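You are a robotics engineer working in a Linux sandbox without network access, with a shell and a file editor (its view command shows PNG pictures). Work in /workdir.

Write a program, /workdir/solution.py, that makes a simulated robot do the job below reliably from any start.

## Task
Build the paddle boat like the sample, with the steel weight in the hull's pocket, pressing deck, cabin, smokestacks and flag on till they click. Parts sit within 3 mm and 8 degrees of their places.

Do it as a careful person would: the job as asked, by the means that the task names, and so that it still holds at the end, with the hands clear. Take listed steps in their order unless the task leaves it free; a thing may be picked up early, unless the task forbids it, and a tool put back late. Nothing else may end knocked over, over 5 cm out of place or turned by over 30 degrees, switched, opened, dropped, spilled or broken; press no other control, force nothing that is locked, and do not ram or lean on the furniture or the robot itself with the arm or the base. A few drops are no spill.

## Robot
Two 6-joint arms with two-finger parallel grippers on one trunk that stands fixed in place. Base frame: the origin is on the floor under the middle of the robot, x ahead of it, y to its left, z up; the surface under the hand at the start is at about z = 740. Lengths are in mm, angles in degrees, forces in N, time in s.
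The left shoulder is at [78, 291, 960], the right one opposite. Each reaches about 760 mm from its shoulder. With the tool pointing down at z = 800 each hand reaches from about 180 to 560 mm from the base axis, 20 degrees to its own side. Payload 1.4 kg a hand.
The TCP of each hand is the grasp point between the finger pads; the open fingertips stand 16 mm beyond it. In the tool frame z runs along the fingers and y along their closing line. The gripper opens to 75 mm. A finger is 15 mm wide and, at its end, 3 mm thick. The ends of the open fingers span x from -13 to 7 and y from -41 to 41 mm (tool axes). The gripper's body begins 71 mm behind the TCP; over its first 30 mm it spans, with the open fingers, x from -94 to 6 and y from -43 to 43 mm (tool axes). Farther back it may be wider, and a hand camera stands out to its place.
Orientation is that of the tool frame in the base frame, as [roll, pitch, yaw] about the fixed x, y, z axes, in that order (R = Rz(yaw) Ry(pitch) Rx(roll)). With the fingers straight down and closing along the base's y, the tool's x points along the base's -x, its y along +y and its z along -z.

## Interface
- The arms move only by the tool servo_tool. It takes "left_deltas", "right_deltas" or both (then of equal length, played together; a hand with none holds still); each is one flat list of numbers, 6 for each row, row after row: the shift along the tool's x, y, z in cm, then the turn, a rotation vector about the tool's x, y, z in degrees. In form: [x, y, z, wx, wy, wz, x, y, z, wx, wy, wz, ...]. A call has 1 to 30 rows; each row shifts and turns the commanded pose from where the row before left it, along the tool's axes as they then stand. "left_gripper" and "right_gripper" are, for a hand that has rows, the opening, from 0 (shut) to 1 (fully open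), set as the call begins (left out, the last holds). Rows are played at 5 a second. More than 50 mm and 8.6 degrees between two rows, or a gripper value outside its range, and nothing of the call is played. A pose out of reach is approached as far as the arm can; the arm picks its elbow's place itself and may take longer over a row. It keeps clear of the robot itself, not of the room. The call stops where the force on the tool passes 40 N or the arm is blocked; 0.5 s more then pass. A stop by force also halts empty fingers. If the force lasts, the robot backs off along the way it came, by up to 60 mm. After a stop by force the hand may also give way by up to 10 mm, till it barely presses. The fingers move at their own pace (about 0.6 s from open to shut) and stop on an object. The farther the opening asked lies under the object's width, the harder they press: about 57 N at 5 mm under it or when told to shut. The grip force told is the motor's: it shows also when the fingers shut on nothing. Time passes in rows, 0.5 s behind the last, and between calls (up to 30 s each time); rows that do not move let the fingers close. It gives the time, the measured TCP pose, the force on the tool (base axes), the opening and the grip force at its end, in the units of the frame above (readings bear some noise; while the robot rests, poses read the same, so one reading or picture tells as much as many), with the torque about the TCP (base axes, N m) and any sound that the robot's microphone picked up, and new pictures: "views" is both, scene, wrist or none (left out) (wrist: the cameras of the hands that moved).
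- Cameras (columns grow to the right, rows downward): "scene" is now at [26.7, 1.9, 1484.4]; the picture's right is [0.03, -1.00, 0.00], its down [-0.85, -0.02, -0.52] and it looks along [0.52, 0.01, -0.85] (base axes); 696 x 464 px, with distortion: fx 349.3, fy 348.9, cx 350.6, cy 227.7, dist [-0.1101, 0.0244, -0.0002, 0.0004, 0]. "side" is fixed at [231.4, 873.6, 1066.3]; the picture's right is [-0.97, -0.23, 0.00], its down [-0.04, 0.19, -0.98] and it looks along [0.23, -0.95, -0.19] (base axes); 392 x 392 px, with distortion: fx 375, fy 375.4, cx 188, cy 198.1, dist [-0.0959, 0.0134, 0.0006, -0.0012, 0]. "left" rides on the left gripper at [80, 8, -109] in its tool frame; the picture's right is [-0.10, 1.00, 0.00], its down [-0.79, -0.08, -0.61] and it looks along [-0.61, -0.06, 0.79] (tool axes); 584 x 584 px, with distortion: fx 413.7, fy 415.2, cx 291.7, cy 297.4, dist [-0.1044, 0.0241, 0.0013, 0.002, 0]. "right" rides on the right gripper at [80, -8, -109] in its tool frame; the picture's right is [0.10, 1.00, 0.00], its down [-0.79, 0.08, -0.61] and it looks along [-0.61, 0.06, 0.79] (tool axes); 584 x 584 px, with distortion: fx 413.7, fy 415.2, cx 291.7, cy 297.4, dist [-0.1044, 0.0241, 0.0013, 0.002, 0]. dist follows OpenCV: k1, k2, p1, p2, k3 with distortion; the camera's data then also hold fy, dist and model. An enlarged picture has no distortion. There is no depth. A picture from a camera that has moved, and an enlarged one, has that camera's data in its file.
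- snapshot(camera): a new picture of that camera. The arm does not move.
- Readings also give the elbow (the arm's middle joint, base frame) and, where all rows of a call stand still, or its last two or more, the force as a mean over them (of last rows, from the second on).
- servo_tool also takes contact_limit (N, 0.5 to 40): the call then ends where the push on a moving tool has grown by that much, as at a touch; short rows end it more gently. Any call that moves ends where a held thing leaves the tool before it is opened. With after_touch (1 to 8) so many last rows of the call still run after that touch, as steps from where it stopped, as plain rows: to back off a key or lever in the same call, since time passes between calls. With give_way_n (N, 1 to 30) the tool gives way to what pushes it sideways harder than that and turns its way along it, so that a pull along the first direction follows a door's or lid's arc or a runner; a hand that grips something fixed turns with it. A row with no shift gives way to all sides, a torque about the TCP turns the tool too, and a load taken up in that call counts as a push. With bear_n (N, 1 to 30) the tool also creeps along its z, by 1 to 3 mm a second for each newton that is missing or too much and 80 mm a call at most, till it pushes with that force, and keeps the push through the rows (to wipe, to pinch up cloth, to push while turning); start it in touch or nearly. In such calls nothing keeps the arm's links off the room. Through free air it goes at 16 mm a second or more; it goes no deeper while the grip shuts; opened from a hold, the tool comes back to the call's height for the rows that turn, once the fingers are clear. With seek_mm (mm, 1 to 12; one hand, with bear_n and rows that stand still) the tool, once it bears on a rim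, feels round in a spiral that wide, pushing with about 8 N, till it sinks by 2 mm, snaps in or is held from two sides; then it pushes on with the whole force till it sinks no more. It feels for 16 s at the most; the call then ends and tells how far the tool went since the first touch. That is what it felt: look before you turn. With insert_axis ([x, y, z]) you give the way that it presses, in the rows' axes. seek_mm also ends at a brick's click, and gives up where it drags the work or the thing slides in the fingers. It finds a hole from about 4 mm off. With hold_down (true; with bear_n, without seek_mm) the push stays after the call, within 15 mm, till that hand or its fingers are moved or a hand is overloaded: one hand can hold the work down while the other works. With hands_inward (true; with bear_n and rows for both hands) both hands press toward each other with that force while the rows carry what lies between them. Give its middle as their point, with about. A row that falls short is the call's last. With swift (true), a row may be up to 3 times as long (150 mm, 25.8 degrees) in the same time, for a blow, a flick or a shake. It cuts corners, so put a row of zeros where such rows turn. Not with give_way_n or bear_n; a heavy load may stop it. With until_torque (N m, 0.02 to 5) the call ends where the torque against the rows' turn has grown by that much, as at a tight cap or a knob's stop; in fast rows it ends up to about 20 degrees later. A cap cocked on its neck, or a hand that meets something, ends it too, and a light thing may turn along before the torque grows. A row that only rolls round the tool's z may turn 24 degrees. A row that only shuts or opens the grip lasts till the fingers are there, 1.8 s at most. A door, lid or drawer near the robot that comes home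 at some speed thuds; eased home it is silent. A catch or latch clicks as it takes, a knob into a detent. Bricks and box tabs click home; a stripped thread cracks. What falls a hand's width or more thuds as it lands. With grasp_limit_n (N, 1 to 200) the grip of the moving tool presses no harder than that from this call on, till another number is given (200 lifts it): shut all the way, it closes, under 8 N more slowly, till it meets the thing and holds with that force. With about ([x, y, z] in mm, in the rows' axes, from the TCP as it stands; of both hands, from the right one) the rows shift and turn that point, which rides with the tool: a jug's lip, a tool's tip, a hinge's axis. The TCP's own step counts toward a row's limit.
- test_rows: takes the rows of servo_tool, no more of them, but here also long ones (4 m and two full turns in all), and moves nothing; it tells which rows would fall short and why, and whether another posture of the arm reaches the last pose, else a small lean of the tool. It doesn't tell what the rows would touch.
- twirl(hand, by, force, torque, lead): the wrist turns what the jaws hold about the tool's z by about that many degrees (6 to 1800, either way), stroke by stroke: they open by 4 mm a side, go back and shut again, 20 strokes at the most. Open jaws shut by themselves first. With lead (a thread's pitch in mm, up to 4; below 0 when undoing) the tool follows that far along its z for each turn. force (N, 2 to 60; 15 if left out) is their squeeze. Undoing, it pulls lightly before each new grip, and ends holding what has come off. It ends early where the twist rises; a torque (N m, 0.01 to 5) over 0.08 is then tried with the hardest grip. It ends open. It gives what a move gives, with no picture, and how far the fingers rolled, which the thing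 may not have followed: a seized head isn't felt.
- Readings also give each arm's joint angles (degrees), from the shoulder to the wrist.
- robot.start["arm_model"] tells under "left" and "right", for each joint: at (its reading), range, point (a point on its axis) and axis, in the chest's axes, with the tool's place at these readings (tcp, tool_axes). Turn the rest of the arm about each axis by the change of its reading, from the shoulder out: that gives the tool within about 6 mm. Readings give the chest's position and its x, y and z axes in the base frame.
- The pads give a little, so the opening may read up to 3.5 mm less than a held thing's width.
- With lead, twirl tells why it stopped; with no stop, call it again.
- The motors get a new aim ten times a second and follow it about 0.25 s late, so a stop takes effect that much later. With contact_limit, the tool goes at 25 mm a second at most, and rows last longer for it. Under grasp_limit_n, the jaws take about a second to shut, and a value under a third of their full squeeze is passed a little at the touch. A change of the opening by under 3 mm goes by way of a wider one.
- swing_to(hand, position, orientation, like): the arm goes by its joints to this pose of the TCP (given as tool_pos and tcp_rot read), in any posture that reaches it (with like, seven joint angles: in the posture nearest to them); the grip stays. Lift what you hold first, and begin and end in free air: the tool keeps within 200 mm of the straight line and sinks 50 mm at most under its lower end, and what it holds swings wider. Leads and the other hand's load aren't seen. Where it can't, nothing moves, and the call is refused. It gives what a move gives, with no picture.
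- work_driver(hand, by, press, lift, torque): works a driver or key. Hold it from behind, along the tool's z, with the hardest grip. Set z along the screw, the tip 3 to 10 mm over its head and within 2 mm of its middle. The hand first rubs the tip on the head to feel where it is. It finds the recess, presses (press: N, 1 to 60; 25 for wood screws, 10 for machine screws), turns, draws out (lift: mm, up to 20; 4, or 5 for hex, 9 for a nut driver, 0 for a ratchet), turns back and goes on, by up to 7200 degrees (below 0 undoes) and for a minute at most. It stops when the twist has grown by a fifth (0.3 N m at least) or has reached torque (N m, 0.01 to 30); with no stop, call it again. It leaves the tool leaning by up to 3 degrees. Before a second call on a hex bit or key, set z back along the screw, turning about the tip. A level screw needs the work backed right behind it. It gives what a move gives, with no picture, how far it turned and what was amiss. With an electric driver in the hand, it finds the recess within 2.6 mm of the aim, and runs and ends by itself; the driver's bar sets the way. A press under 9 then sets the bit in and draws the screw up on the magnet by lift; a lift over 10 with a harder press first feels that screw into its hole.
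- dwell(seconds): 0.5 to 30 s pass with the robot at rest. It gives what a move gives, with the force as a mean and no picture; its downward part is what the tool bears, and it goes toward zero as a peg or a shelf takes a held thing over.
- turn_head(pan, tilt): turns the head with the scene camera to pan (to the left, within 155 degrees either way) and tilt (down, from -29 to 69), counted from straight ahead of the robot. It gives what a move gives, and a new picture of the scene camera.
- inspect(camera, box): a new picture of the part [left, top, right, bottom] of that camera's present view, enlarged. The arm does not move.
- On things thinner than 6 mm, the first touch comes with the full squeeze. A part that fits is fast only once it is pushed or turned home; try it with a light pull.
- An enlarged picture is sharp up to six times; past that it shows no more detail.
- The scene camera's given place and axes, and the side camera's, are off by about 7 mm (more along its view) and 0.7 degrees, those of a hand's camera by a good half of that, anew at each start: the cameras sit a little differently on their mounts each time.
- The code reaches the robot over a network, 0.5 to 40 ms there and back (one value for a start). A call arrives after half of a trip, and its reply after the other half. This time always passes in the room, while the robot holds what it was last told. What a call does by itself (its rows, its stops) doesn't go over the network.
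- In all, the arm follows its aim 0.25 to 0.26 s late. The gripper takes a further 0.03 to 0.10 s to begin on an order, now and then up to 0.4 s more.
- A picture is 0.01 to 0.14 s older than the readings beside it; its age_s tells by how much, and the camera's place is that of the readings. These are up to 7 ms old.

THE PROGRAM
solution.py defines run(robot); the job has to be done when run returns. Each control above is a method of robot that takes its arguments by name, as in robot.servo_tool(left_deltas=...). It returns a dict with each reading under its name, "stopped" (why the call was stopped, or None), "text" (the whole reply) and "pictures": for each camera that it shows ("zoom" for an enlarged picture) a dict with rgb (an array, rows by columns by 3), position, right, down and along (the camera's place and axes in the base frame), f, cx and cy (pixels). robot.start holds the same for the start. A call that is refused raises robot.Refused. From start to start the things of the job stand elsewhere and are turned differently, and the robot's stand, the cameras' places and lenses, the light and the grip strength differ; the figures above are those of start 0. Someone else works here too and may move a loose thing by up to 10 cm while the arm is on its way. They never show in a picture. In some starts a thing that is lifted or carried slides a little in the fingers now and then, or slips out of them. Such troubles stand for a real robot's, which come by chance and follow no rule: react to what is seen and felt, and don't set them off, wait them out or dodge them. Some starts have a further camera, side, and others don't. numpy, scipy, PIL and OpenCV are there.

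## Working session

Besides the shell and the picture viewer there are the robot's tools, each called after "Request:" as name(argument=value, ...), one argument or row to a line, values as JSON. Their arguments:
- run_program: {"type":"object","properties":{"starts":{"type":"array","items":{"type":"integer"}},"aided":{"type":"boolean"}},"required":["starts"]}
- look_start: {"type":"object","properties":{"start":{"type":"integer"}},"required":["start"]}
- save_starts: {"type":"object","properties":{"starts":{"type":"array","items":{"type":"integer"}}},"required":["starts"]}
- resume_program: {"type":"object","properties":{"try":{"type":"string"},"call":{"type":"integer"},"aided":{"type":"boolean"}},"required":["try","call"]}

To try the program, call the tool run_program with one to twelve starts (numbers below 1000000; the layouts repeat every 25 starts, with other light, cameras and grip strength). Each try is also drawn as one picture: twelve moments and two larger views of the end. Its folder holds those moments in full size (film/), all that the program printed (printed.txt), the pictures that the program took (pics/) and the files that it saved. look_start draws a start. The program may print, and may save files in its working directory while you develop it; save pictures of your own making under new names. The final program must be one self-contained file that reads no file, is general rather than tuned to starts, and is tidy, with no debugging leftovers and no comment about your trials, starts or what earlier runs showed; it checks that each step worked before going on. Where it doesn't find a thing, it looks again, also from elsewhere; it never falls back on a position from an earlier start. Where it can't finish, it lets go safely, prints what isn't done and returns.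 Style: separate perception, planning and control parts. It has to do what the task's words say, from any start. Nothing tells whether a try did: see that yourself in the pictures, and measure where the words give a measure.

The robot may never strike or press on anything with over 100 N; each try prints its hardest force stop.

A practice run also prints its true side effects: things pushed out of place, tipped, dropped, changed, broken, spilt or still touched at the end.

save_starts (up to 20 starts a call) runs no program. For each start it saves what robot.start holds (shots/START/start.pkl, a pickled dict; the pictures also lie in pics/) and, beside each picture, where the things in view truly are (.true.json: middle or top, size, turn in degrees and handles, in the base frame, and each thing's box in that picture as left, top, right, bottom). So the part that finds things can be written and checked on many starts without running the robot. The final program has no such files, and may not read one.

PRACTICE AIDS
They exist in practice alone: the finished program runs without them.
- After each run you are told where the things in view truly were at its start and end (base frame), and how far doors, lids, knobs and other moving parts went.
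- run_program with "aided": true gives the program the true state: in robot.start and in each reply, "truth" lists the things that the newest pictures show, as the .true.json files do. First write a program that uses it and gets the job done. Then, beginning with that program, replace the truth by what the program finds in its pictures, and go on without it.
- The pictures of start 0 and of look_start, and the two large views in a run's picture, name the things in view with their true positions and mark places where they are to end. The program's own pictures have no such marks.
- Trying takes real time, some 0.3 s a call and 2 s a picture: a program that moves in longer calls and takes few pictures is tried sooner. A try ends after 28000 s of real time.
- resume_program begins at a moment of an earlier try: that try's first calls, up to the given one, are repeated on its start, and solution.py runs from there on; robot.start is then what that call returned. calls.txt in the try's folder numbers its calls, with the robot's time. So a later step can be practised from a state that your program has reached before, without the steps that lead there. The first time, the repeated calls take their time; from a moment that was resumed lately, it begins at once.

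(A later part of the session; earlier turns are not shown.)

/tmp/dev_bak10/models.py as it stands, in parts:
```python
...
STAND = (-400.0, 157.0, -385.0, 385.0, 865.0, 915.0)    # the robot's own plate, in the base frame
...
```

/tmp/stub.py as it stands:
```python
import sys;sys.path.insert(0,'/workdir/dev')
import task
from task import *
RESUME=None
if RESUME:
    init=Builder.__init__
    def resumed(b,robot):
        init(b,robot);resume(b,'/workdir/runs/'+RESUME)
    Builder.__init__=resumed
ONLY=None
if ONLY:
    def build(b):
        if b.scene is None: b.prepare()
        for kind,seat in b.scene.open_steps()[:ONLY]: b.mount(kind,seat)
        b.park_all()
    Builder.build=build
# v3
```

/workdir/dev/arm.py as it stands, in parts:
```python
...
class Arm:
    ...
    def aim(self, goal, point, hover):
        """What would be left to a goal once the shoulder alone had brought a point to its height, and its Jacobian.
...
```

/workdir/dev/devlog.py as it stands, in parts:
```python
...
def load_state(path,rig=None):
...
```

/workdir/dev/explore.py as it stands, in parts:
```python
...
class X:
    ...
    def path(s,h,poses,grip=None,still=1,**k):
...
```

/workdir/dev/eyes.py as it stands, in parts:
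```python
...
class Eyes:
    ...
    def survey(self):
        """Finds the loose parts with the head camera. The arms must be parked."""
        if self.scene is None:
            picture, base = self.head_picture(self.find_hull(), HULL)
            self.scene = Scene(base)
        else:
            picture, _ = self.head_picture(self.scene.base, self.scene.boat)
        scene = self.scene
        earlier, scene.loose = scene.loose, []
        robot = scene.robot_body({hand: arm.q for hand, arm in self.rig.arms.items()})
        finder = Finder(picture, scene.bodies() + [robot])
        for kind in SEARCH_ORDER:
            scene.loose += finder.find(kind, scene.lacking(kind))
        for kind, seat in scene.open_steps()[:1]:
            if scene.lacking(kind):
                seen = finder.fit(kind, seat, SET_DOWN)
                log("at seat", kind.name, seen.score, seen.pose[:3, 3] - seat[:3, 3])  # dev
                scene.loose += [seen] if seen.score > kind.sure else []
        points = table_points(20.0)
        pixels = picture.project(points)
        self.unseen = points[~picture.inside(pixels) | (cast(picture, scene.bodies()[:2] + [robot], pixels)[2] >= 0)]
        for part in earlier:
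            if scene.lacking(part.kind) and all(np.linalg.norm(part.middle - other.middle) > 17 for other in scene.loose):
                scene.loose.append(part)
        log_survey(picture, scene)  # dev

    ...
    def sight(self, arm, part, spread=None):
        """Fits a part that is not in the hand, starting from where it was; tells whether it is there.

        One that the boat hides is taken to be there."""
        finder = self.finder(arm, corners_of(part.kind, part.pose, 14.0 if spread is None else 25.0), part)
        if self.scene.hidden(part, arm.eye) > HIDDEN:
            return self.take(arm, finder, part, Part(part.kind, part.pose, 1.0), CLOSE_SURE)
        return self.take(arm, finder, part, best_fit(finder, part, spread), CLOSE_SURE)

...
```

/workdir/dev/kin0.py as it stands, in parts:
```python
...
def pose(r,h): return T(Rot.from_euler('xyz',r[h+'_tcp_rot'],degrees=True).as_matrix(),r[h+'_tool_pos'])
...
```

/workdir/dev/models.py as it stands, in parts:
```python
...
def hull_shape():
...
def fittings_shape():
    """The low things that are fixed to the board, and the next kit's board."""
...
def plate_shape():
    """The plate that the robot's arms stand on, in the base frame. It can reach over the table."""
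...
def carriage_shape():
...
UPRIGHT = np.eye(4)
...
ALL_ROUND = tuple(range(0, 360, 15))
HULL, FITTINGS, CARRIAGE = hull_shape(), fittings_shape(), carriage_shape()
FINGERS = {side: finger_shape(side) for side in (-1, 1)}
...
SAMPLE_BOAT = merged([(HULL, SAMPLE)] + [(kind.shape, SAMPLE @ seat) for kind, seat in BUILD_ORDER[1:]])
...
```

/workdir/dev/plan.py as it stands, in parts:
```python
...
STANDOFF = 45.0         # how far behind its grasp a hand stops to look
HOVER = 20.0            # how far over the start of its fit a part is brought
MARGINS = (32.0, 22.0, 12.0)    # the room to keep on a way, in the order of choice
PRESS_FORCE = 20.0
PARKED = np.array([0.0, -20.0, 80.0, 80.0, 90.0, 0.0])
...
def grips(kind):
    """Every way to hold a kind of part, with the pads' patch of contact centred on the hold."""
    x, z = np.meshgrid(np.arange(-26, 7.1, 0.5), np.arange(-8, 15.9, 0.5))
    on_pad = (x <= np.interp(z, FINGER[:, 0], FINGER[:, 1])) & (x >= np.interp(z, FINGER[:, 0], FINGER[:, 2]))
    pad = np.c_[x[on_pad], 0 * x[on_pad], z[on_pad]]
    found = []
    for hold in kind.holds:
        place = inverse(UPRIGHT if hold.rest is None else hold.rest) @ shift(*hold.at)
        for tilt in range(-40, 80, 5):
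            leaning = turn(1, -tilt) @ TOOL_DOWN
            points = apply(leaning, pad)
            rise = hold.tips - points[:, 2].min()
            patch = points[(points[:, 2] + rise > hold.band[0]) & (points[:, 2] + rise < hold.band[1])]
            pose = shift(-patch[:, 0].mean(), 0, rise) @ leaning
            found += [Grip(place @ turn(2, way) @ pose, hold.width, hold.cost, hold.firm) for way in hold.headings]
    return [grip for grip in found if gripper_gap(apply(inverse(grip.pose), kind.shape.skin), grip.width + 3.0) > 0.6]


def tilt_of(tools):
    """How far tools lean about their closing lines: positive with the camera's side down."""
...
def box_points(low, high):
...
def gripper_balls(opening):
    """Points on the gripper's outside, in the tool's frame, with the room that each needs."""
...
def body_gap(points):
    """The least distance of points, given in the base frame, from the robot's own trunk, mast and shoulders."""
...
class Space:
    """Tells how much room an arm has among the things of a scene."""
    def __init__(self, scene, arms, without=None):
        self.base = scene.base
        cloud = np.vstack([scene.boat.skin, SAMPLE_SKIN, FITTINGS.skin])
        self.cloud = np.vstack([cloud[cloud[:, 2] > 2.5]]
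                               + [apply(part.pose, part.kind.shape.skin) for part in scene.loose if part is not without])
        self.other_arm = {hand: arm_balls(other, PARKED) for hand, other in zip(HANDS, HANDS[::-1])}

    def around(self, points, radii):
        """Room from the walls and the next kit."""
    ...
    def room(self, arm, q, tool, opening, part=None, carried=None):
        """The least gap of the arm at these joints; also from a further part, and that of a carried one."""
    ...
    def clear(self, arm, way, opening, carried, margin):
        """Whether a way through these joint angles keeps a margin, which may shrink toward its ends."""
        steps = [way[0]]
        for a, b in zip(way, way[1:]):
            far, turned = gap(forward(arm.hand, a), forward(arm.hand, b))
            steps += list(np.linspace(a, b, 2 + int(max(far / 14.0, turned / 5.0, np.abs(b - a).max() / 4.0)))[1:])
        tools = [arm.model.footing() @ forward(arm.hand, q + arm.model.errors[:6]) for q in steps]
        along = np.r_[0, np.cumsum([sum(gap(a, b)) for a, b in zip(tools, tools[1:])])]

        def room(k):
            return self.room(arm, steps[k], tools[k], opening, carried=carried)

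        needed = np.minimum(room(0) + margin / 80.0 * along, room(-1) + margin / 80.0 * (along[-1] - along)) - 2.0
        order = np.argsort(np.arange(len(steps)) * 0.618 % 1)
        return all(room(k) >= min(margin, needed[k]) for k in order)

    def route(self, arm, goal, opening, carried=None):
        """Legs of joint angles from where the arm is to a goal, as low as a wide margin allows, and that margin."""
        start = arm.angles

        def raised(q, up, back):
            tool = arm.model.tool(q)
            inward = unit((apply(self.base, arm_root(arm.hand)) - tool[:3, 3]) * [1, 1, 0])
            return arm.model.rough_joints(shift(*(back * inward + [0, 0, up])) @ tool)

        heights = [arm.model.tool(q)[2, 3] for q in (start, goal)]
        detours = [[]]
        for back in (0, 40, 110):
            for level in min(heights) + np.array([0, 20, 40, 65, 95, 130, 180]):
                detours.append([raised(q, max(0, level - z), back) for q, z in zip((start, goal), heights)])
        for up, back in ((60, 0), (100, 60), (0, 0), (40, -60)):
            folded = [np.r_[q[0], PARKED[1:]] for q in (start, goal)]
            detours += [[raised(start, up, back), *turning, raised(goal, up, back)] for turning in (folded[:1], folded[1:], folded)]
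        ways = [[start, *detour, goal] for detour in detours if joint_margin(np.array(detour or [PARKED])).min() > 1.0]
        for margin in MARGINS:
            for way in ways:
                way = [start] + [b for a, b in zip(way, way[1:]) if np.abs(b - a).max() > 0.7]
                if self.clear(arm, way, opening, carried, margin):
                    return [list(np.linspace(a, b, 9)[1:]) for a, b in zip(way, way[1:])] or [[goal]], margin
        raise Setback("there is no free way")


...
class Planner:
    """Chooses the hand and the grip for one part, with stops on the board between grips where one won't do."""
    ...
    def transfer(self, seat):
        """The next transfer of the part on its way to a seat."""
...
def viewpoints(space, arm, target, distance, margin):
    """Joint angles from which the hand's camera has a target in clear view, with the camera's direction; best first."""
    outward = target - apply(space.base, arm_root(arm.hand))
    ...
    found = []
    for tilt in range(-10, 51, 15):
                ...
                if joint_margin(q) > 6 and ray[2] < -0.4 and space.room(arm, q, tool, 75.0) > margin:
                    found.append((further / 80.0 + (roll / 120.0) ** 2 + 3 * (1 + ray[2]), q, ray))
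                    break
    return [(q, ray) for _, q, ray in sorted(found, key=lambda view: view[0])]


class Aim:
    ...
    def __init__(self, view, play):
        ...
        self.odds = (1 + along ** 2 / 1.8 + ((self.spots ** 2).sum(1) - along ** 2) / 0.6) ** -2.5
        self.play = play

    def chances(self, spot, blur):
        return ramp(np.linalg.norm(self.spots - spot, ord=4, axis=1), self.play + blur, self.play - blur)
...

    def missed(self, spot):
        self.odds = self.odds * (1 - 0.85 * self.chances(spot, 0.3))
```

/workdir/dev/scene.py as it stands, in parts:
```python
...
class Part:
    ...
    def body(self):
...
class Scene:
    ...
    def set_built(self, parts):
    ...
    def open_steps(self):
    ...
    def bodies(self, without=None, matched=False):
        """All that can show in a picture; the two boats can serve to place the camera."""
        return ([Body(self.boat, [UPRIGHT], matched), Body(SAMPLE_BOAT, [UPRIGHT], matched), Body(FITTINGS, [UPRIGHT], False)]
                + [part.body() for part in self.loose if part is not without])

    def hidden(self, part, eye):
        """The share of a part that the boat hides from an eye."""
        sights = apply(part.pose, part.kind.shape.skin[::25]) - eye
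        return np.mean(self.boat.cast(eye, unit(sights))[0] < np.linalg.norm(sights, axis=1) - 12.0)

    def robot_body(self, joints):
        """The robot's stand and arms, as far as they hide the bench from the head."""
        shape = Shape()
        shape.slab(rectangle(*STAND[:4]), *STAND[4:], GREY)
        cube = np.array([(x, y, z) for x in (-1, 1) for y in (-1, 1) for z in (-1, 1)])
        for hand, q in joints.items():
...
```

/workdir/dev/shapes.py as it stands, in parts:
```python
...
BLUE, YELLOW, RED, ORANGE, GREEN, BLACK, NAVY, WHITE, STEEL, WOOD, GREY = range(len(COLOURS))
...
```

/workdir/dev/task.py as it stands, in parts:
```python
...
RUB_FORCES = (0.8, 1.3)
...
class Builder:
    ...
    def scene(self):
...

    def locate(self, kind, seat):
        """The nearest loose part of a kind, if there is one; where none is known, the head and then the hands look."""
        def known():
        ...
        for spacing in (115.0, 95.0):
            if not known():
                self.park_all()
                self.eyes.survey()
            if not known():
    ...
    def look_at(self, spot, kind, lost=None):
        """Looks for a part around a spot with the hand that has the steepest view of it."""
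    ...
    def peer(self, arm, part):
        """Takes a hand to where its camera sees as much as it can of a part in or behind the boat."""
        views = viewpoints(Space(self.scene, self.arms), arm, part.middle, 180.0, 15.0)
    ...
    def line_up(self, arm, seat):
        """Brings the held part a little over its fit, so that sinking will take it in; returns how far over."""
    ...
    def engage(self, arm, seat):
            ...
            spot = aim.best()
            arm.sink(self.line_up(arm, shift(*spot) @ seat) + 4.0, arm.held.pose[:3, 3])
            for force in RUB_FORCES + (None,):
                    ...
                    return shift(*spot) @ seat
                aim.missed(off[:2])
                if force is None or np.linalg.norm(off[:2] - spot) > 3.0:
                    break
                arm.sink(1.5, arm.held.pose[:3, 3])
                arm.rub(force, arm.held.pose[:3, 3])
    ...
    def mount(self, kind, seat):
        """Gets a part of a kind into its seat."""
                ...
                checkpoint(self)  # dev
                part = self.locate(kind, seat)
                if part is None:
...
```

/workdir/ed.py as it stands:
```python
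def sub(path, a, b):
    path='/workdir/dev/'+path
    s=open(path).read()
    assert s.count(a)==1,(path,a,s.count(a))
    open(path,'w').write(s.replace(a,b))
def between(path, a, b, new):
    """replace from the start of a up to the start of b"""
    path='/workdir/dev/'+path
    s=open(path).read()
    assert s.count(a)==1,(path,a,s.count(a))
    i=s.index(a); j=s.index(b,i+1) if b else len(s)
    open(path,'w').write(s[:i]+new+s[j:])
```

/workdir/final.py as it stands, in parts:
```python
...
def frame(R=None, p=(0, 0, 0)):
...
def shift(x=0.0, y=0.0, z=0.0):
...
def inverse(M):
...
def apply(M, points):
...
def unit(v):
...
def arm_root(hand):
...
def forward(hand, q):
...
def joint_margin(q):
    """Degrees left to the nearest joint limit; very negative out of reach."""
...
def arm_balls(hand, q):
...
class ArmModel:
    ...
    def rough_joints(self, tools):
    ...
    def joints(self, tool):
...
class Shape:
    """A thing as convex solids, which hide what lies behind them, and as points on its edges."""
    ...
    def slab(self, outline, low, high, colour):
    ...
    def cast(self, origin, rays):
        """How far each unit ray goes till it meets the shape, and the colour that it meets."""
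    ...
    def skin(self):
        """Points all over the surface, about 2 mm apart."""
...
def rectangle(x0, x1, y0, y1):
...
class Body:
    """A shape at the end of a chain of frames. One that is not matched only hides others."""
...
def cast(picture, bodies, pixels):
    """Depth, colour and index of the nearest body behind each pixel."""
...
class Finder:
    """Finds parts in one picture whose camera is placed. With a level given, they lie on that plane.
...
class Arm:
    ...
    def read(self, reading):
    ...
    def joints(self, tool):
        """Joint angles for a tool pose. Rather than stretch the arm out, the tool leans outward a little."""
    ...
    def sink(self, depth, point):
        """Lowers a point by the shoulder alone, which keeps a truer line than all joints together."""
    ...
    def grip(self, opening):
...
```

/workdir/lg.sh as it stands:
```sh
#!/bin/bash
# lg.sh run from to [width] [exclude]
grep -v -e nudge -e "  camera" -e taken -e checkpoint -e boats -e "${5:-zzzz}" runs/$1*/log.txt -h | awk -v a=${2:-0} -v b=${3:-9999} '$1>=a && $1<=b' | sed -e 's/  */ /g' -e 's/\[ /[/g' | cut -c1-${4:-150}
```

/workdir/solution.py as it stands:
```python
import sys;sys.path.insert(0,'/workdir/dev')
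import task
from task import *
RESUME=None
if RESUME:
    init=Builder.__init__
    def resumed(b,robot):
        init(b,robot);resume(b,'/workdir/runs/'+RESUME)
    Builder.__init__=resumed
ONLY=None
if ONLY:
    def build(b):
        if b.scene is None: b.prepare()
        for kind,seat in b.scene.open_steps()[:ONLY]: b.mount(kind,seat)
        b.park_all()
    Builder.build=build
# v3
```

```bash
cd /workdir; python - <<'E'
from ed import *
sub('models.py',"HULL, FITTINGS, CARRIAGE = hull_shape(), fittings_shape(), carriage_shape()","HULL, FITTINGS, PLATE, CARRIAGE = hull_shape(), fittings_shape(), plate_shape(), carriage_shape()")
sub('scene.py','''        return ([Body(self.boat, [UPRIGHT], matched), Body(SAMPLE_BOAT, [UPRIGHT], matched), Body(FITTINGS, [UPRIGHT], False)]
                + [part.body() for part in self.loose if part is not without])

    def hidden(self, part, eye):
        """The share of a part that the boat hides from an eye."""
        sights = apply(part.pose, part.kind.shape.skin[::25]) - eye
        return np.mean(self.boat.cast(eye, unit(sights))[0] < np.linalg.norm(sights, axis=1) - 12.0)

    def robot_body(self, joints):
        """The robot's stand and arms, as far as they hide the bench from the head."""
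        shape = Shape()
        shape.slab(rectangle(*STAND[:4]), *STAND[4:], GREY)
''','''        return ([Body(self.boat, [UPRIGHT], matched), Body(SAMPLE_BOAT, [UPRIGHT], matched), Body(PLATE, [self.base], False),
                 Body(FITTINGS, [UPRIGHT], False)] + [part.body() for part in self.loose if part is not without])

    def screened(self, points, eye):
        """Which points the robot's plate hides from an eye."""
        eye, points = apply(inverse(self.base), eye), apply(inverse(self.base), points)
        return PLATE.cast(eye, unit(points - eye))[0] < np.inf

    def hidden(self, part, eye):
        """The share of a part that the boat or the robot's plate hides from an eye."""
        points = apply(part.pose, part.kind.shape.skin[::25])
        covered = self.boat.cast(eye, unit(points - eye))[0] < np.linalg.norm(points - eye, axis=1) - 12.0
        return np.mean(covered | self.screened(points, eye))

    def arms_body(self, joints):
        """The robot's arms, as far as they hide the bench from the head."""
        shape = Shape()
''')
sub('eyes.py','''        robot = scene.robot_body({hand: arm.q for hand, arm in self.rig.arms.items()})
        finder = Finder(picture, scene.bodies() + [robot])''','''        arms = scene.arms_body({hand: arm.q for hand, arm in self.rig.arms.items()})
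        finder = Finder(picture, scene.bodies() + [arms])''')
sub('eyes.py',"scene.bodies()[:2] + [robot]","scene.bodies()[:3] + [arms]")
sub('eyes.py',"One that the boat hides is taken to be there.","One that is mostly hidden is taken to be there.")
sub('task.py','''    def locate(self, kind, seat):
        """The nearest loose part of a kind, if there is one; where none is known, the head and then the hands look."""''','''    def locate(self, kind, seat, failed):
        """The nearest loose part of a kind, if there is one; where none is known, the head and then the hands look."""''')
sub('task.py','''            if not known():
                self.look_at(HULL.centre, kind)
''','''            for spot in [apply(transfer.pick.rest, kind.shape.centre) for transfer in failed[-1:]] + [HULL.centre]:
                if not known():
                    self.look_at(spot, kind)
''')
sub('task.py',"self.locate(kind, seat)","self.locate(kind, seat, failed)")
sub('task.py','as much as it can of a part in or behind the boat.','as much as it can of a part that is hidden from some sides.')
sub('plan.py','''        self.base = scene.base
        cloud =''','''        self.scene, self.base = scene, scene.base
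        cloud =''')
sub('plan.py','''                    found.append((further / 80.0 + (roll / 120.0) ** 2 + 3 * (1 + ray[2]), q, ray))
''','''                    screened = space.scene.screened(around, apply(tool, arm.model.mount[:3, 3])).mean()
                    found.append((further / 80.0 + (roll / 120.0) ** 2 + 3 * (1 + ray[2]) + 4 * screened, q, ray))
''')
sub('plan.py','''    found = []
    for tilt in range(-10, 51, 15):''','''    found, around = [], target + box_points((-40, -40, 0), (40, 40, 0))
    for tilt in range(-10, 51, 15):''')
sub('plan.py',"        for back in (0, 40, 110):\n","        for back in (0, 40, 110, -35):\n")
E
cat > t42.py <<'E'
import sys;sys.path.insert(0,'dev')
from task import *
import time
for f in sys.argv[1:]:
    d=load_state('runs/'+f);scene=d['scene'];scene.set_built(scene.built)
    c=load_state('runs/'+f.split('/')[0]+'/c026.pkl');arms=c['b']['arms']
    arms=[d['arm'] if a.hand==d['arm'].hand else a for a in arms]
    kind,seat=scene.open_steps()[0]
    part=min((p for p in scene.loose if p.kind is kind),key=lambda p:gap(p.pose,seat)[0])
    t0=time.time();t=Planner(scene,arms,part).transfer(seat);arm=t.arm
    tool=t.pick.pose@t.grip.pose
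    eye=arm.model.eye(arm.joints(tool@shift(z=-STANDOFF)))
    print(f,arm.hand,'%.2f'%t.cost,t.final,tilt_of(tool),tool[:3,0],'hidden',scene.hidden(part,eye),'%.1f s'%(time.time()-t0))
    sp=Space(scene,arms)
    for back in (0,20,45): 
        q=arm.joints(tool@shift(z=-back));print(back,q,'body %.1f'%body_gap(apply(forward(arm.hand,q),gripper_balls(43)[0])))
    arm.q=PARKED.copy();arm.slack=np.zeros(6)
    legs,m=sp.route(arm,arm.joints(tool@shift(z=-STANDOFF)),43);print('in',len(legs),m)
    scene.loose.remove(part);arm.held=Part(kind,inverse(t.grip.pose));arm.q=arm.joints(shift(z=14)@tool)
    try:
        legs,m=Space(scene,arms).route(arm,arm.joints(shift(z=HOVER+kind.lead)@t.drop.pose@t.grip.pose),19,arm.held);print('out',len(legs),m)
    except Setback as e: print(e)
E
python t42.py 051_start277/v212.pkl 051_start288/v250.pkl
```

```text
051_start277/v212.pkl right 0.41 True 0.26928992953668895 [ 0. -1. -0.] hidden 0.0 0.7 s
0 [-48.9  16.  137.1  30.8  91.4  -8.7] body 11.9
20 [-48.8  12.3 135.7  36.   91.4  -8.6] body 11.9
45 [-48.7   8.1 133.3  42.5  91.4  -8.6] body 21.0
in 3 12.0
there is no free way
051_start288/v250.pkl right 0.35 True -5.4443079926645055 [-0.7 -0.7  0.1] hidden 0.0 0.6 s
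0 [-61.8  16.6 139.5  28.5  89.4  24.5] body 9.9
20 [-61.9  12.9 137.7  33.9  89.4  24.4] body 11.7
45 [-62.    8.9 135.   40.7  89.4  24.3] body 14.1
in 3 32.0
out 3 32.0
```

```bash
cd /workdir; cat >> t42.py <<'E'
sp=Space(scene,arms);start=arm.angles;goal=arm.joints(shift(z=HOVER+kind.lead)@t.drop.pose@t.grip.pose)
def raised(q, up, back):
    tool = arm.model.tool(q)
    inward = unit((apply(sp.base, arm_root(arm.hand)) - tool[:3, 3]) * [1, 1, 0])
    return arm.model.rough_joints(shift(*(back * inward + [0, 0, up])) @ tool)
def parts(q):
    tool=arm.model.tool(q)
    points, radii = gripper_balls(19)
    P=apply(tool,points)
    balls, sizes = (a[2:] for a in arm_balls(arm.hand, q))
    B=apply(sp.base,balls)
    return np.array([sp.room(arm,q,tool,19,carried=arm.held),body_gap(apply(forward(arm.hand,q),points)),sp.around(P,radii)-2,sp.around(B,sizes),joint_margin(q),*tool[:3,3]])
for up,back in ((0,0),(20,0),(40,0),(65,0),(95,0),(130,0),(180,0),(40,-35),(65,-35),(95,-35),(130,-35),(180,-35)):
    print(up,back,parts(raised(start,up,back)))
print('goal',parts(goal))
for s in np.linspace(0,1,16):
    a,b=raised(start,130,-35),raised(goal,60,-35)
    print(parts(a+(b-a)*s))
E
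python t42.py 051_start277/v212.pkl
```

```text
051_start277/v212.pkl right 0.41 True 0.26928992953668895 [ 0. -1. -0.] hidden 0.0 0.7 s
0 [-48.9  16.  137.1  30.8  91.4  -8.7] body 11.9
20 [-48.8  12.3 135.7  36.   91.4  -8.6] body 11.9
45 [-48.7   8.1 133.3  42.5  91.4  -8.6] body 21.0
in 3 12.0
there is no free way
0 0 [  7.6  10.8  87.1  16.5  38.8 310.6 -18.4  44.3]
20 0 [  7.7  12.2  87.   16.3  40.5 310.6 -18.3  64.2]
40 0 [  7.8  12.4  86.9  16.1  42.6 310.6 -18.2  84.2]
65 0 [  8.   12.7  86.8  15.8  36.8 310.7 -18.1 109.2]
95 0 [  8.2  17.6  86.6  15.5  29.4 310.7 -18.  139.1]
130 0 [ 15.1  45.6  86.4  15.1  21.  310.7 -17.8 174.1]
180 0 [ 14.5  85.4  86.1  14.5   9.5 310.7 -17.5 224.1]
40 -35 [-18.5  43.8  52.3 -18.5  41.6 315.7  16.3  83.9]
65 -35 [-18.8  44.   52.1 -18.8  35.8 315.7  16.4 108.8]
95 -35 [-19.2  46.4  51.9 -19.2  28.8 315.7  16.6 138.8]
130 -35 [-19.6  64.6  51.7 -19.6  20.8 315.8  16.8 173.8]
180 -35 [-20.1  85.2  51.4 -20.1   9.4 315.8  17.2 223.8]
goal [  8.2 195.6  77.   57.9  25.    9.8  -1.1 114. ]
[-19.6  64.6  51.7 -19.6  20.8 315.8  16.8 173.8]
[-31.9  77.3  36.3 -31.9  19.9 299.8  29.2 176.3]
[-42.4  89.8  22.5 -42.4  19.  282.4  40.3 178.5]
[-50.9 103.8  10.6 -50.9  18.  263.5  50.  180.3]
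[-57.4 119.1   0.7 -57.4  17.1 243.4  58.3 181.6]
[-61.7 135.3  -7.1 -61.7  16.2 222.1  64.9 182.5]
[-63.6 146.5 -12.6 -63.6  15.3 199.8  69.8 183.1]
[-63.  156.9 -15.6 -63.   14.4 176.7  72.7 183.2]
[-59.9 167.1 -16.2 -59.9  13.5 152.9  73.7 182.9]
[-54.3 177.  -14.1 -54.3  12.6 128.6  72.6 182.3]
[-46.  186.7  -9.5 -46.   11.7 104.   69.4 181.2]
[-35.1 196.2  -2.1 -35.1  10.8  79.3  64.1 179.8]
[-21.5 205.3   8.  -21.5   9.9  54.7  56.5 178. ]
[ -5.3 214.2  20.7  -5.3   8.9  30.4  46.7 175.8]
[ 13.5 222.8  36.1  13.5   8.    6.7  34.8 173.2]
[ 34.8 231.   54.2  34.8   7.1 -16.3  20.7 170.3]
```

```bash
cd /workdir; python - <<'E'
from ed import *
sub('plan.py',"        for back in (0, 40, 110, -35):\n","        for back in (0, 40, 110):\n")
sub('plan.py','''        for up, back in ((60, 0), (100, 60), (0, 0), (40, -60)):''','''        for back, level in product((40, 80, 120), (110, 145, 175)):
            corners = [[raised(q, max(0, level - z), inward) for inward in (0, back)] for q, z in zip((start, goal), heights)]
            detours.append(corners[0] + corners[1][::-1])
        for up, back in ((60, 0), (100, 60), (0, 0), (40, -60)):''')
E
sed -i '/^sp=Space(scene,arms);start/,$d' t42.py; python t42.py 051_start277/v212.pkl 051_start288/v250.pkl; grep -n "ARM_BALLS =" -A4 dev/kin.py
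```

```text
051_start277/v212.pkl right 0.41 True 0.26928992953668895 [ 0. -1. -0.] hidden 0.0 0.7 s
0 [-48.9  16.  137.1  30.8  91.4  -8.7] body 11.9
20 [-48.8  12.3 135.7  36.   91.4  -8.6] body 11.9
45 [-48.7   8.1 133.3  42.5  91.4  -8.6] body 21.0
in 3 12.0
there is no free way
051_start288/v250.pkl right 0.35 True -5.4443079926645055 [-0.7 -0.7  0.1] hidden 0.0 0.5 s
0 [-61.8  16.6 139.5  28.5  89.4  24.5] body 9.9
20 [-61.9  12.9 137.7  33.9  89.4  24.4] body 11.7
45 [-62.    8.9 135.   40.7  89.4  24.3] body 14.1
in 2 32.0
out 3 32.0
86:ARM_BALLS = ([(1, (0, 0, z), 55) for z in (0, 70, 140, 200, 264)]
87-             + [(2, (x, 0, 60 * x / 245), 48) for x in (60, 120, 185, 245)]
88-             + [(3, (20, 0, -74), 42), (3, (95, 0, -74), 34), (5, (0, 0, -45), 42)])
89-
90-
```

```bash
cd /workdir; cat > t43.py <<'E'
exec(open('t42.py').read())
sp=Space(scene,arms);start=arm.angles;goal=arm.joints(shift(z=HOVER+kind.lead)@t.drop.pose@t.grip.pose)
def raised(q, up, back):
    tool = arm.model.tool(q)
    inward = unit((apply(sp.base, arm_root(arm.hand)) - tool[:3, 3]) * [1, 1, 0])
    return arm.model.rough_joints(shift(*(back * inward + [0, 0, up])) @ tool)
def parts(q):
    tool=arm.model.tool(q)
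    points, radii = gripper_balls(19)
    P=apply(tool,points)
    balls, sizes = (a[2:] for a in arm_balls(arm.hand, q))
    B=apply(sp.base,balls)
    return np.array([sp.room(arm,q,tool,19,carried=arm.held),body_gap(apply(forward(arm.hand,q),points)),sp.around(P,radii)-2,sp.around(B,sizes),np.argmax(B[:,1]+sizes),joint_margin(q),*tool[:3,3],*q])
print(apply(sp.base, arm_root(arm.hand)),JOINT_LOW,JOINT_HIGH)
for up,back in ((0,0),(100,0),(130,0),(100,40),(130,40),(130,80),(160,40),(160,80)):
    print(up,back,parts(raised(start,up,back)))
print('goal',parts(goal))
for s in np.linspace(0,1,16):
    a,b=raised(start,130,80),raised(goal,60,80)
    print(parts(a+(b-a)*s))
for j1 in range(-60,30,10): print(parts(np.r_[j1,PARKED[1:]]))
E
python t43.py 051_start277/v212.pkl
```

```text
051_start277/v212.pkl right 0.41 True 0.26928992953668895 [ 0. -1. -0.] hidden 0.0 0.7 s
0 [-48.9  16.  137.1  30.8  91.4  -8.7] body 11.9
20 [-48.8  12.3 135.7  36.   91.4  -8.6] body 11.9
45 [-48.7   8.1 133.3  42.5  91.4  -8.6] body 21.0
in 3 12.0
there is no free way
[ 280.  -226.   207.9] [-148.  -88.   24.  -88.    2. -118.] [173. 118. 175.  88. 178. 118.]
0 0 [  7.6  10.8  87.1  16.5   8.   38.8 310.6 -18.4  44.3 -48.8  13.6 136.2  34.4  91.4  -8.7]
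100 0 [  8.3  21.2  86.6  15.4   8.   28.2 310.7 -17.9 144.1 -48.6   0.4 124.1  59.8  91.4  -8.5]
130 0 [ 15.1  45.6  86.4  15.1   8.   21.  310.7 -17.8 174.1 -48.6  -1.6 118.9  67.   91.4  -8.4]
100 40 [ -0.4   5.6 126.3  54.9   8.   27.4 304.9 -57.4 144.4 -47.9  -8.5 132.2  60.6  91.4  -7.7]
130 40 [ 29.5  35.6 126.1  54.6   8.   20.  304.9 -57.3 174.4 -47.8 -10.5 126.8  68.   91.4  -7.6]
130 80 [ 29.7  32.1 147.   94.1   8.   17.3 299.1 -96.8 174.6 -46.6 -20.  133.5  70.7  91.4  -6.5]
160 40 [ 54.3  61.9 126.   54.3   8.   12.9 304.9 -57.1 204.4 -47.7 -11.5 120.7  75.1  91.4  -7.6]
160 80 [ 42.3  44.  147.   93.8   8.   10.1 299.1 -96.7 204.6 -46.6 -20.7 127.1  77.9  91.4  -6.4]
goal [  8.2 195.6  77.   57.9   8.   25.    9.8  -1.1 114.    7.3  33.6  87.5  63.   90.7 -12.5]
[ 29.7  32.1 147.   94.1   8.   17.3 299.1 -96.8 174.6 -46.6 -20.  133.5  70.7  91.4  -6.5]
[ 32.3  34.7 152.9  84.6   8.   17.4 290.6 -87.1 177.3 -43.  -17.7 131.5  70.6  91.3  -6.9]
[ 34.6  36.9 141.   76.1   8.   17.6 280.9 -77.8 179.5 -39.4 -15.5 129.4  70.4  91.3  -7.2]
[ 37.1  41.7 130.2  68.7   8.   17.7 270.  -69.1 181.4 -35.8 -13.3 127.4  70.3  91.2  -7.6]
[ 39.6  43.9 120.5  62.6   8.   17.9 258.  -61.1 182.8 -32.2 -11.  125.3  70.1  91.2  -8. ]
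[ 44.6  45.  112.3  57.9   8.   18.  244.8 -54.  183.9 -28.5  -8.8 123.3  70.   91.1  -8.4]
[ 45.7  45.7 105.5  54.8   8.   18.2 230.6 -47.9 184.6 -24.9  -6.5 121.2  69.8  91.1  -8.7]
[ 45.9  45.9 100.3  53.2   8.   18.3 215.4 -42.8 184.8 -21.3  -4.3 119.1  69.7  91.1  -9.1]
[ 45.8  45.8  96.8  53.4   8.   18.5 199.4 -38.9 184.7 -17.7  -2.1 117.1  69.5  91.   -9.5]
[ 55.4  55.4  95.2  55.4   8.   18.7 182.6 -36.3 184.1 -14.1   0.2 115.   69.3  91.   -9.9]
[ 59.2  65.6  95.5  59.2   8.   18.8 165.1 -35.2 183.2 -10.5   2.4 113.   69.2  90.9 -10.3]
[ 65.   75.8  97.8  65.    8.   19.  147.  -35.5 181.8  -6.8   4.7 110.9  69.   90.9 -10.6]
[ 72.8  85.9 102.1  72.8   8.   19.1 128.5 -37.4 179.9  -3.2   6.9 108.9  68.9  90.8 -11. ]
[ 82.6  96.  108.6  82.6   8.   19.3 109.8 -40.8 177.7   0.4   9.1 106.8  68.7  90.8 -11.4]
[ 94.5 106.1 117.2  94.5   8.   19.4  90.9 -46.  175.1   4.   11.4 104.8  68.6  90.7 -11.8]
[ 97.  116.  128.  108.4   8.   19.6  72.1 -52.8 172.    7.6  13.6 102.7  68.4  90.7 -12.2]
[ 78.8 156.4  78.8 123.5   8.    8.  353.2   8.1 428.5 -60.  -20.   80.   80.   90.    0. ]
[ 97.  156.4 117.5 129.3   8.    8.  310.7  14.9 428.9 -50.  -20.   80.   80.   90.    0. ]
[ 97.  156.4 121.7 129.2   8.    8.  267.6  14.2 429.2 -40.  -20.   80.   80.   90.    0. ]
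[ 97.  156.4 121.  136.3   8.    8.  225.2   6.1 429.5 -30.  -20.   80.   80.   90.    0. ]
[ 97.  156.4 128.7 133.1   8.    8.  185.   -9.3 429.7 -20.  -20.   80.   80.   90.    0. ]
[ 97.  156.4 144.7 122.5   8.    8.  148.  -31.4 429.8 -10.  -20.   80.   80.   90.    0. ]
[ 97.  156.4 168.3 113.1   8.    8.  115.4 -59.7 429.8   0.  -20.   80.   80.   90.    0. ]
[ 97.  156.4 198.9 105.3   8.    8.   88.2 -93.1 429.7  10.  -20.   80.   80.   90.    0. ]
[  97.   156.4  235.6   99.1    8.     8.    67.2 -130.8  429.6   20.   -20.    80.    80.    90.     0. ]
```

```bash
cd /workdir; python - <<'E'
from ed import *
sub('plan.py',"MARGINS = (32.0, 22.0, 12.0)    # the room","MARGINS = (32.0, 22.0, 12.0, 10.0)  # the room")
sub('plan.py','''        """Whether a way through these joint angles keeps a margin, which may shrink toward its ends."""''','''        """Whether a way through these joint angles keeps a margin, which may shrink toward its ends.

        The narrowest margin need not grow while the hand only rises or sinks, as it does along a wall."""''')
sub('plan.py','''        along = np.r_[0, np.cumsum([sum(gap(a, b)) for a, b in zip(tools, tools[1:])])]
''','''        counted = [frame(M[:3, :3], M[:3, 3] * [1, 1, margin > MARGINS[-1]]) for M in tools]
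        along = np.r_[0, np.cumsum([sum(gap(a, b)) for a, b in zip(counted, counted[1:])])]
''')
sub('plan.py','''        self.play = play

''','''        self.play, self.drift = play, np.zeros(2)

''')
sub('plan.py','''    def missed(self, spot):''','''    def landed(self, error):
        """Notes how far beside its spot the part came down; the arm tends to stray the same way again."""
        self.drift = self.drift + 0.35 * np.clip(error, -2.0, 2.0)

    def missed(self, spot):''')
sub('task.py',"arm.sink(self.line_up(arm, shift(*spot) @ seat) + 4.0,","arm.sink(self.line_up(arm, shift(*spot - aim.drift) @ seat) + 4.0,")
sub('task.py','''                aim.missed(off[:2])
''','''                aim.missed(off[:2])
                if force == RUB_FORCES[0]:
                    aim.landed(off[:2] - spot)
''')
E
time python t42.py 051_start277/v212.pkl 051_start288/v250.pkl; sed -i "s#^RESUME=.*#RESUME='051_start277/c191.pkl'#" solution.py
```

```text
051_start277/v212.pkl right 0.41 True 0.26928992953668895 [ 0. -1. -0.] hidden 0.0 1.1 s
0 [-48.9  16.  137.1  30.8  91.4  -8.7] body 11.9
20 [-48.8  12.3 135.7  36.   91.4  -8.6] body 11.9
45 [-48.7   8.1 133.3  42.5  91.4  -8.6] body 21.0
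in 3 12.0
there is no free way
051_start288/v250.pkl right 0.35 True -5.4443079926645055 [-0.7 -0.7  0.1] hidden 0.0 0.5 s
0 [-61.8  16.6 139.5  28.5  89.4  24.5] body 9.9
20 [-61.9  12.9 137.7  33.9  89.4  24.4] body 11.7
45 [-62.    8.9 135.   40.7  89.4  24.3] body 14.1
in 2 32.0
out 3 32.0
real	0m8.910s
user	0m8.989s
sys	0m0.100s
```

Request:
resume_program(
  try="051_start277",
  call=191,
)

```text
start 277: the program ran to its end; ended at 443 s after 101 calls; force stops 0; side effects: none; picture: runs/053_start277/film.png
truly, at the start (base frame, mm): steel weight middle [600.0, -260.0, 753.0], turned 109.0 degrees; paddle wheel axle middle [568.0, 59.0, 765.0], turned -157.0 degrees; orange life ring middle [282.0, -250.0, 757.0], turned 170.0 degrees; white deck middle [599.0, -168.0, 764.0], turned -41.0 degrees; yellow cabin middle [475.0, -351.0, 768.0], turned 30.0 degrees; red smokestack middle [353.0, -228.0, 765.0], turned 155.0 degrees; red smokestack middle [181.0, -471.0, 765.0], turned 65.0 degrees; green flag middle [409.0, -367.0, 775.0], turned 149.0 degrees; sample boat middle [284.0, -487.0, 793.0], turned -135.0 degrees; boat work board middle [401.0, -260.0, 750.0], turned -135.0 degrees; blue hull middle [411.0, -260.0, 766.0], turned -135.0 degrees
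truly, at the end (base frame, mm): steel weight middle [425.0, -246.0, 761.0], turned -135.0 degrees; paddle wheel axle middle [425.0, -246.0, 772.0], turned 45.0 degrees; orange life ring middle [454.0, -219.0, 788.0], turned 166.0 degrees; white deck middle [412.0, -260.0, 788.0], turned -135.0 degrees; yellow cabin middle [417.0, -255.0, 799.0], turned 44.0 degrees; red smokestack middle [427.0, -244.0, 821.0], turned 122.0 degrees; red smokestack middle [406.0, -265.0, 821.0], turned 109.0 degrees; green flag middle [375.0, -296.0, 807.0], turned -135.0 degrees; sample boat middle [284.0, -487.0, 793.0], turned -135.0 degrees; blue hull middle [412.0, -260.0, 766.0], turned -135.0 degrees
Setback: there is no free way.
The boat is built.
```

```bash
cd /workdir; ./lg.sh 053_start277 191 300 150 placed | head -50; cat > t43.py <<'E'
exec(open('t42.py').read())
sp=Space(scene,arms);start=arm.angles;goal=arm.joints(shift(z=HOVER+kind.lead)@t.drop.pose@t.grip.pose)
def raised(q, up, back):
    tool = arm.model.tool(q)
    inward = unit((apply(sp.base, arm_root(arm.hand)) - tool[:3, 3]) * [1, 1, 0])
    return arm.model.rough_joints(shift(*(back * inward + [0, 0, up])) @ tool)
def parts(q):
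    tool=arm.model.tool(q)
    points, radii = gripper_balls(19)
    P=apply(tool,points)
    balls, sizes = (a[2:] for a in arm_balls(arm.hand, q))
    B=apply(sp.base,balls)
    return np.array([sp.room(arm,q,tool,19,carried=arm.held),body_gap(apply(forward(arm.hand,q),points)),sp.around(P,radii)-2,sp.around(B,sizes),joint_margin(q),*tool[:3,3]])
way=[start,raised(start,130,0),raised(start,130,80),raised(goal,60,80),raised(goal,60,0),goal]
for a,b in zip(way,way[1:]):
    print()
    for q in np.linspace(a,b,7): print(parts(q))
E
python t43.py 051_start277/v212.pkl
```

```text
191 0 route 1 32.00
199 293 head 0.76
199 293 at seat smokestack 0.00 [-0.1 0. 0. ]
199 293 found flag 0.75 [77.1 73.4 23.5] lean 0 up 1.0
199 293 route 1 32.00
201 298 route 2 32.00
203 304 route 2 32.00
205 309 route 1 32.00
207 312 route 3 32.00
209 319 search None smokestack 0.64 [311. -14.8 13.4]
210 319 sight smokestack 0.73 [-0. 0.3 0.1 0.1 0.2 1.3] [69.8 91.8]
210 319 PLAN smokestack right 0.41 final True w 19 43.00 43.00 [311. -14.5 13.6] tilt [0.2 0. ]
210 319 route 2 12.00
212 325 sight smokestack 0.89 [0.8 2.1 0.1 0.3 -0.2 2.6] [85.4]
214 326 sight smokestack 0.90 [1. 0. -0. 0.1 0.1 4.5] [85.7]
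216 329 gripped 17.60 19
217 331 SETBACK Setback('there is no free way') 
218 336 route 3 10.00
223 354 sight smokestack 0.57 [-0.3 0.1 -1. -0.1 2.3 0.1] [56.2]
227 360 sight smokestack 0.69 [-1.1 0.4 -0.1 -0.1 0. -2.4] [63.1]
227 360 PLAN smokestack right 0.50 final True w 19 43.00 43.00 [228.9 -57.6 13.3] tilt [0.1 0. ]
227 360 route 2 32.00
229 367 sight smokestack 0.66 [1.2 -0.6 0.1 -0. -0.3 0.5] [61.]
231 369 sight smokestack 0.63 [-0.5 0.2 0.1 0.4 0.3 -1.9] [60.9]
235 374 gripped 17.60 19
236 375 route 3 32.00
238 381 sight smokestack 0.80 [0.3 -0. -0.9 -0.3 1.4 0. ] [75.2 71.9]
244 386 sight smokestack 0.77 [-0. 0. -0.1 -0. 0.1 0. ] [67.3 64.7]
244 386 lined 6.55 [-0.3 0.1 -1.6 -0.4 0.6 -2.6]
246 389 sight smokestack 0.77 [-0. 0. 0. 0. 0.2 0. ] [73.2 69.4]
246 389 sunk 0.80 [0. 0.] [0.6 -0.4 6. 0.2 -0.8 2.6] [-1.1 -0.1 1.9]
247 390 >> heard: snap
247 390 lowered [0.6 0.2 0.7 -0.3 0.1 -0.6] [1.2 0.6 2.9]
249 391 sight smokestack 0.74 [0.1 -0. -0. 0. -0.1 -0. ] [71.2 61.9]
251 395 PLAN flag right 0.75 final True w 16 40.00 40.00 [77.1 73.4 23.5] tilt [20. 20.]
251 395 route 3 32.00
253 401 sight flag 0.73 [-0.7 0.8 -0.3 0.1 -0.2 -0.3] [68. 100.]
255 402 sight flag 0.69 [-0.2 0. -0.2 -0.1 -0.2 -0.1] [63.5 100. ]
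258 406 gripped 14.40 16
259 408 route 3 32.00
261 414 sight flag 0.70 [0.3 0. 0.8 1.4 1.2 -1.5] [68.1 81.2]
271 424 sight flag 0.71 [-0. 0. 0. -0. 0. -0.] [70.2 77.4]
271 424 lined 5.03 [0.7 -0.5 -0. -0. 0.6 0.4]
273 425 sight flag 0.63 [-0. 0. -0. 0. 0. 0.] [56.5 75.5]
273 425 lined 4.46 [0.2 0.1 0.5 0. 0.6 0.3]
275 427 sight flag 0.70 [-0. -0.1 0. -0. -0. 0.1] [66. 70.2]
275 427 sunk 0.80 [0. 0.] [1.6 -2. 7.9 -0.4 -1. -0.2] [-4. 0.4 4.1]
278 432 sight flag 0.70 [-0. -0. 0. -0.1 0. 0. ] [63.5 71.2]
278 432 sunk 1.30 [0. 0.] [0.1 -0.6 2.7 -0.5 -1. -0. ] [1. 0. 2.3]
279 434 >> heard: snap
051_start277/v212.pkl right 0.41 True 0.26928992953668895 [ 0. -1. -0.] hidden 0.0 1.0 s
0 [-48.9  16.  137.1  30.8  91.4  -8.7] body 11.9
20 [-48.8  12.3 135.7  36.   91.4  -8.6] body 11.9
45 [-48.7   8.1 133.3  42.5  91.4  -8.6] body 21.0
in 3 12.0
there is no free way

[  9.3  11.9  86.1  16.   38.9 310.8 -16.8  45.4]
[ 11.1  16.9  81.4  11.1  41.7 311.1 -12.3  65. ]
[  8.   19.5  78.6   8.   42.7 311.3  -9.5  85.7]
[  6.7  20.5  77.6   6.7  37.3 311.3  -8.5 107.1]
[  7.4  20.4  78.5   7.4  31.9 311.3  -9.6 129.1]
[ 10.2  29.5  81.4  10.2  26.5 311.  -12.6 151.5]
[ 15.1  45.6  86.4  15.1  21.  310.7 -17.8 174.1]

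[ 15.1  45.6  86.4  15.1  21.  310.7 -17.8 174.1]
[ 28.4  37.3  99.8  28.4  20.4 308.4 -31.1 176.1]
[ 32.7  38.5 113.2  41.7  19.8 306.2 -44.4 177.3]
[ 32.9  38.9 126.6  55.   19.1 304.2 -57.7 177.7]
[ 32.5  38.6 139.8  68.2  18.5 302.3 -70.9 177.4]
[ 31.5  33.9 145.5  81.2  17.9 300.6 -83.9 176.4]
[ 29.7  32.1 147.   94.1  17.3 299.1 -96.8 174.6]

[ 29.7  32.1 147.   94.1  17.3 299.1 -96.8 174.6]
[ 35.6  37.9 135.4  72.2  17.6 275.6 -73.4 180.5]
[ 44.6  45.  112.3  57.9  18.  244.8 -54.  183.9]
[ 45.9  45.9  98.3  53.1  18.4 207.5 -40.7 184.8]
[ 59.2  65.6  95.5  59.2  18.8 165.1 -35.2 183.2]
[ 77.4  91.  105.1  77.4  19.2 119.2 -38.9 178.9]
[ 97.  116.  128.  108.4  19.6  72.1 -52.8 172. ]

[ 97.  116.  128.  108.4  19.6  72.1 -52.8 172. ]
[ 95.1 130.2 119.   99.4  18.4  61.1 -43.9 173.5]
[ 85.9 144.1 110.1  90.6  17.3  50.4 -35.  174.2]
[ 77.4 157.7 101.4  81.9  16.1  39.9 -26.4 174.3]
[ 70.  170.9  92.9  73.4  14.9  29.8 -17.9 173.8]
[ 63.9 183.7  84.7  65.2  13.8  20.   -9.7 172.7]
[ 57.2 196.   76.6  57.2  12.6  10.6  -1.7 170.9]

[ 57.2 196.   76.6  57.2  12.6  10.6  -1.7 170.9]
[ 49.8 196.7  76.2  56.8  14.7   9.9  -1.1 161.3]
[ 40.3 197.1  76.   56.7  16.7   9.4  -0.7 151.7]
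[ 31.  197.1  76.   56.7  18.8   9.2  -0.5 142.2]
[ 21.9 196.9  76.1  56.9  20.9   9.1  -0.5 132.8]
[ 13.5 196.4  76.5  57.3  22.9   9.4  -0.7 123.3]
[  8.2 195.6  77.   57.9  25.    9.8  -1.1 114. ]
```

```bash
cd /workdir; python - <<'E'
from ed import *
sub('plan.py',"for inward in (0, back)]","for inward in (10, back)]")
E
python t42.py 051_start277/v212.pkl 051_start288/v250.pkl 053_start277/v214.pkl 2>&1 | tail -22; cp /tmp/stub.py solution.py; python build.py; python -m pyflakes final.py 2>&1 | head; wc -l final.py
```

```text
051_start277/v212.pkl right 0.41 True 0.26928992953668895 [ 0. -1. -0.] hidden 0.0 1.2 s
0 [-48.9  16.  137.1  30.8  91.4  -8.7] body 11.9
20 [-48.8  12.3 135.7  36.   91.4  -8.6] body 11.9
45 [-48.7   8.1 133.3  42.5  91.4  -8.6] body 21.0
in 3 12.0
there is no free way
051_start288/v250.pkl right 0.35 True -5.4443079926645055 [-0.7 -0.7  0.1] hidden 0.0 0.8 s
0 [-61.8  16.6 139.5  28.5  89.4  24.5] body 9.9
20 [-61.9  12.9 137.7  33.9  89.4  24.4] body 11.7
45 [-62.    8.9 135.   40.7  89.4  24.3] body 14.1
in 2 32.0
out 3 32.0
Traceback (most recent call last):
  File "/workdir/t42.py", line 6, in <module>
    c=load_state('runs/'+f.split('/')[0]+'/c026.pkl');arms=c['b']['arms']
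  File "/workdir/dev/devlog.py", line 42, in load_state
    with open(path,'rb') as f:
         ~~~~^^^^^^^^^^^
FileNotFoundError: [Errno 2] No such file or directory: 'runs/053_start277/c026.pkl'
python3.13: No module named pyflakes
2790 final.py
```

```bash
cd /workdir; sed -i 's/^way=.*/way=[start,raised(start,130,10),raised(start,130,80),raised(goal,60,80),raised(goal,60,10),goal]/' t43.py; cat >> t43.py <<'E'
for m in MARGINS: print(m,sp.clear(arm,way,19,arm.held,m))
E
python t43.py 051_start277/v212.pkl | tail -46
```

```text
in 3 12.0
there is no free way

[  9.3  11.9  86.1  16.   38.9 310.8 -16.8  45.4]
[ 12.3  15.7  83.   12.7  41.4 310.9 -13.9  65.4]
[ 11.2  16.9  81.8  11.2  42.7 310.8 -12.7  86.3]
[ 11.6  16.5  82.4  11.6  37.2 310.6 -13.4 107.8]
[ 10.1  15.4  85.1  14.   31.8 310.3 -16.1 129.7]
[ 10.2  26.9  89.7  18.4  26.4 309.8 -20.8 151.9]
[ 24.9  35.6  96.4  24.9  20.9 309.2 -27.6 174.2]

[ 24.9  35.6  96.4  24.9  20.9 309.2 -27.6 174.2]
[ 31.7  36.9 108.1  36.6  20.3 307.2 -39.3 175.7]
[ 31.9  37.8 119.8  48.3  19.7 305.4 -51.  176.6]
[ 32.1  38.2 131.4  59.9  19.1 303.6 -62.6 177. ]
[ 31.8  35.6 143.   71.4  18.5 302.  -74.1 176.8]
[ 31.1  33.5 145.6  82.8  17.9 300.5 -85.5 176. ]
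[ 29.7  32.1 147.   94.1  17.3 299.1 -96.8 174.6]

[ 29.7  32.1 147.   94.1  17.3 299.1 -96.8 174.6]
[ 35.6  37.9 135.4  72.2  17.6 275.6 -73.4 180.5]
[ 44.6  45.  112.3  57.9  18.  244.8 -54.  183.9]
[ 45.9  45.9  98.3  53.1  18.4 207.5 -40.7 184.8]
[ 59.2  65.6  95.5  59.2  18.8 165.1 -35.2 183.2]
[ 77.4  91.  105.1  77.4  19.2 119.2 -38.9 178.9]
[ 97.  116.  128.  108.4  19.6  72.1 -52.8 172. ]

[ 97.  116.  128.  108.4  19.6  72.1 -52.8 172. ]
[ 95.5 128.3 120.2 100.6  18.6  62.6 -45.1 173.1]
[ 88.1 140.4 112.5  92.9  17.7  53.3 -37.4 173.7]
[ 80.3 152.2 104.9  85.4  16.7  44.2 -29.8 173.7]
[ 73.1 163.7  97.5  77.9  15.8  35.3 -22.4 173.3]
[ 66.9 175.   90.2  70.7  14.8  26.7 -15.2 172.4]
[ 61.7 186.   83.1  63.6  13.8  18.3  -8.1 171.1]

[ 61.7 186.   83.1  63.6  13.8  18.3  -8.1 171.1]
[ 51.9 188.3  81.7  62.2  15.7  16.4  -6.5 161.5]
[ 42.2 190.2  80.4  61.   17.6  14.6  -5.1 152. ]
[ 32.7 192.   79.3  60.   19.4  13.1  -3.8 142.5]
[ 23.3 193.4  78.4  59.1  21.3  11.8  -2.8 133. ]
[ 14.5 194.7  77.6  58.4  23.1  10.7  -1.8 123.5]
[  8.2 195.6  77.   57.9  25.    9.8  -1.1 114. ]
32.0 False
22.0 False
12.0 False
10.0 False
```

```bash
cd /workdir; python - <<'E'
from ed import *
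sub('plan.py',"MARGINS = (32.0, 22.0, 12.0, 10.0)  # the room","MARGINS = (32.0, 22.0, 12.0, 8.0)   # the room")
E
python t42.py 051_start277/v212.pkl 051_start288/v250.pkl 2>&1 | tail -22; cat solution.py | head -5
```

```text
051_start277/v212.pkl right 0.41 True 0.26928992953668895 [ 0. -1. -0.] hidden 0.0 1.3 s
0 [-48.9  16.  137.1  30.8  91.4  -8.7] body 11.9
20 [-48.8  12.3 135.7  36.   91.4  -8.6] body 11.9
45 [-48.7   8.1 133.3  42.5  91.4  -8.6] body 21.0
in 3 12.0
there is no free way
051_start288/v250.pkl right 0.35 True -5.4443079926645055 [-0.7 -0.7  0.1] hidden 0.0 0.8 s
0 [-61.8  16.6 139.5  28.5  89.4  24.5] body 9.9
20 [-61.9  12.9 137.7  33.9  89.4  24.4] body 11.7
45 [-62.    8.9 135.   40.7  89.4  24.3] body 14.1
in 2 32.0
out 3 32.0
import sys;sys.path.insert(0,'/workdir/dev')
import task
from task import *
RESUME=None
if RESUME:
```

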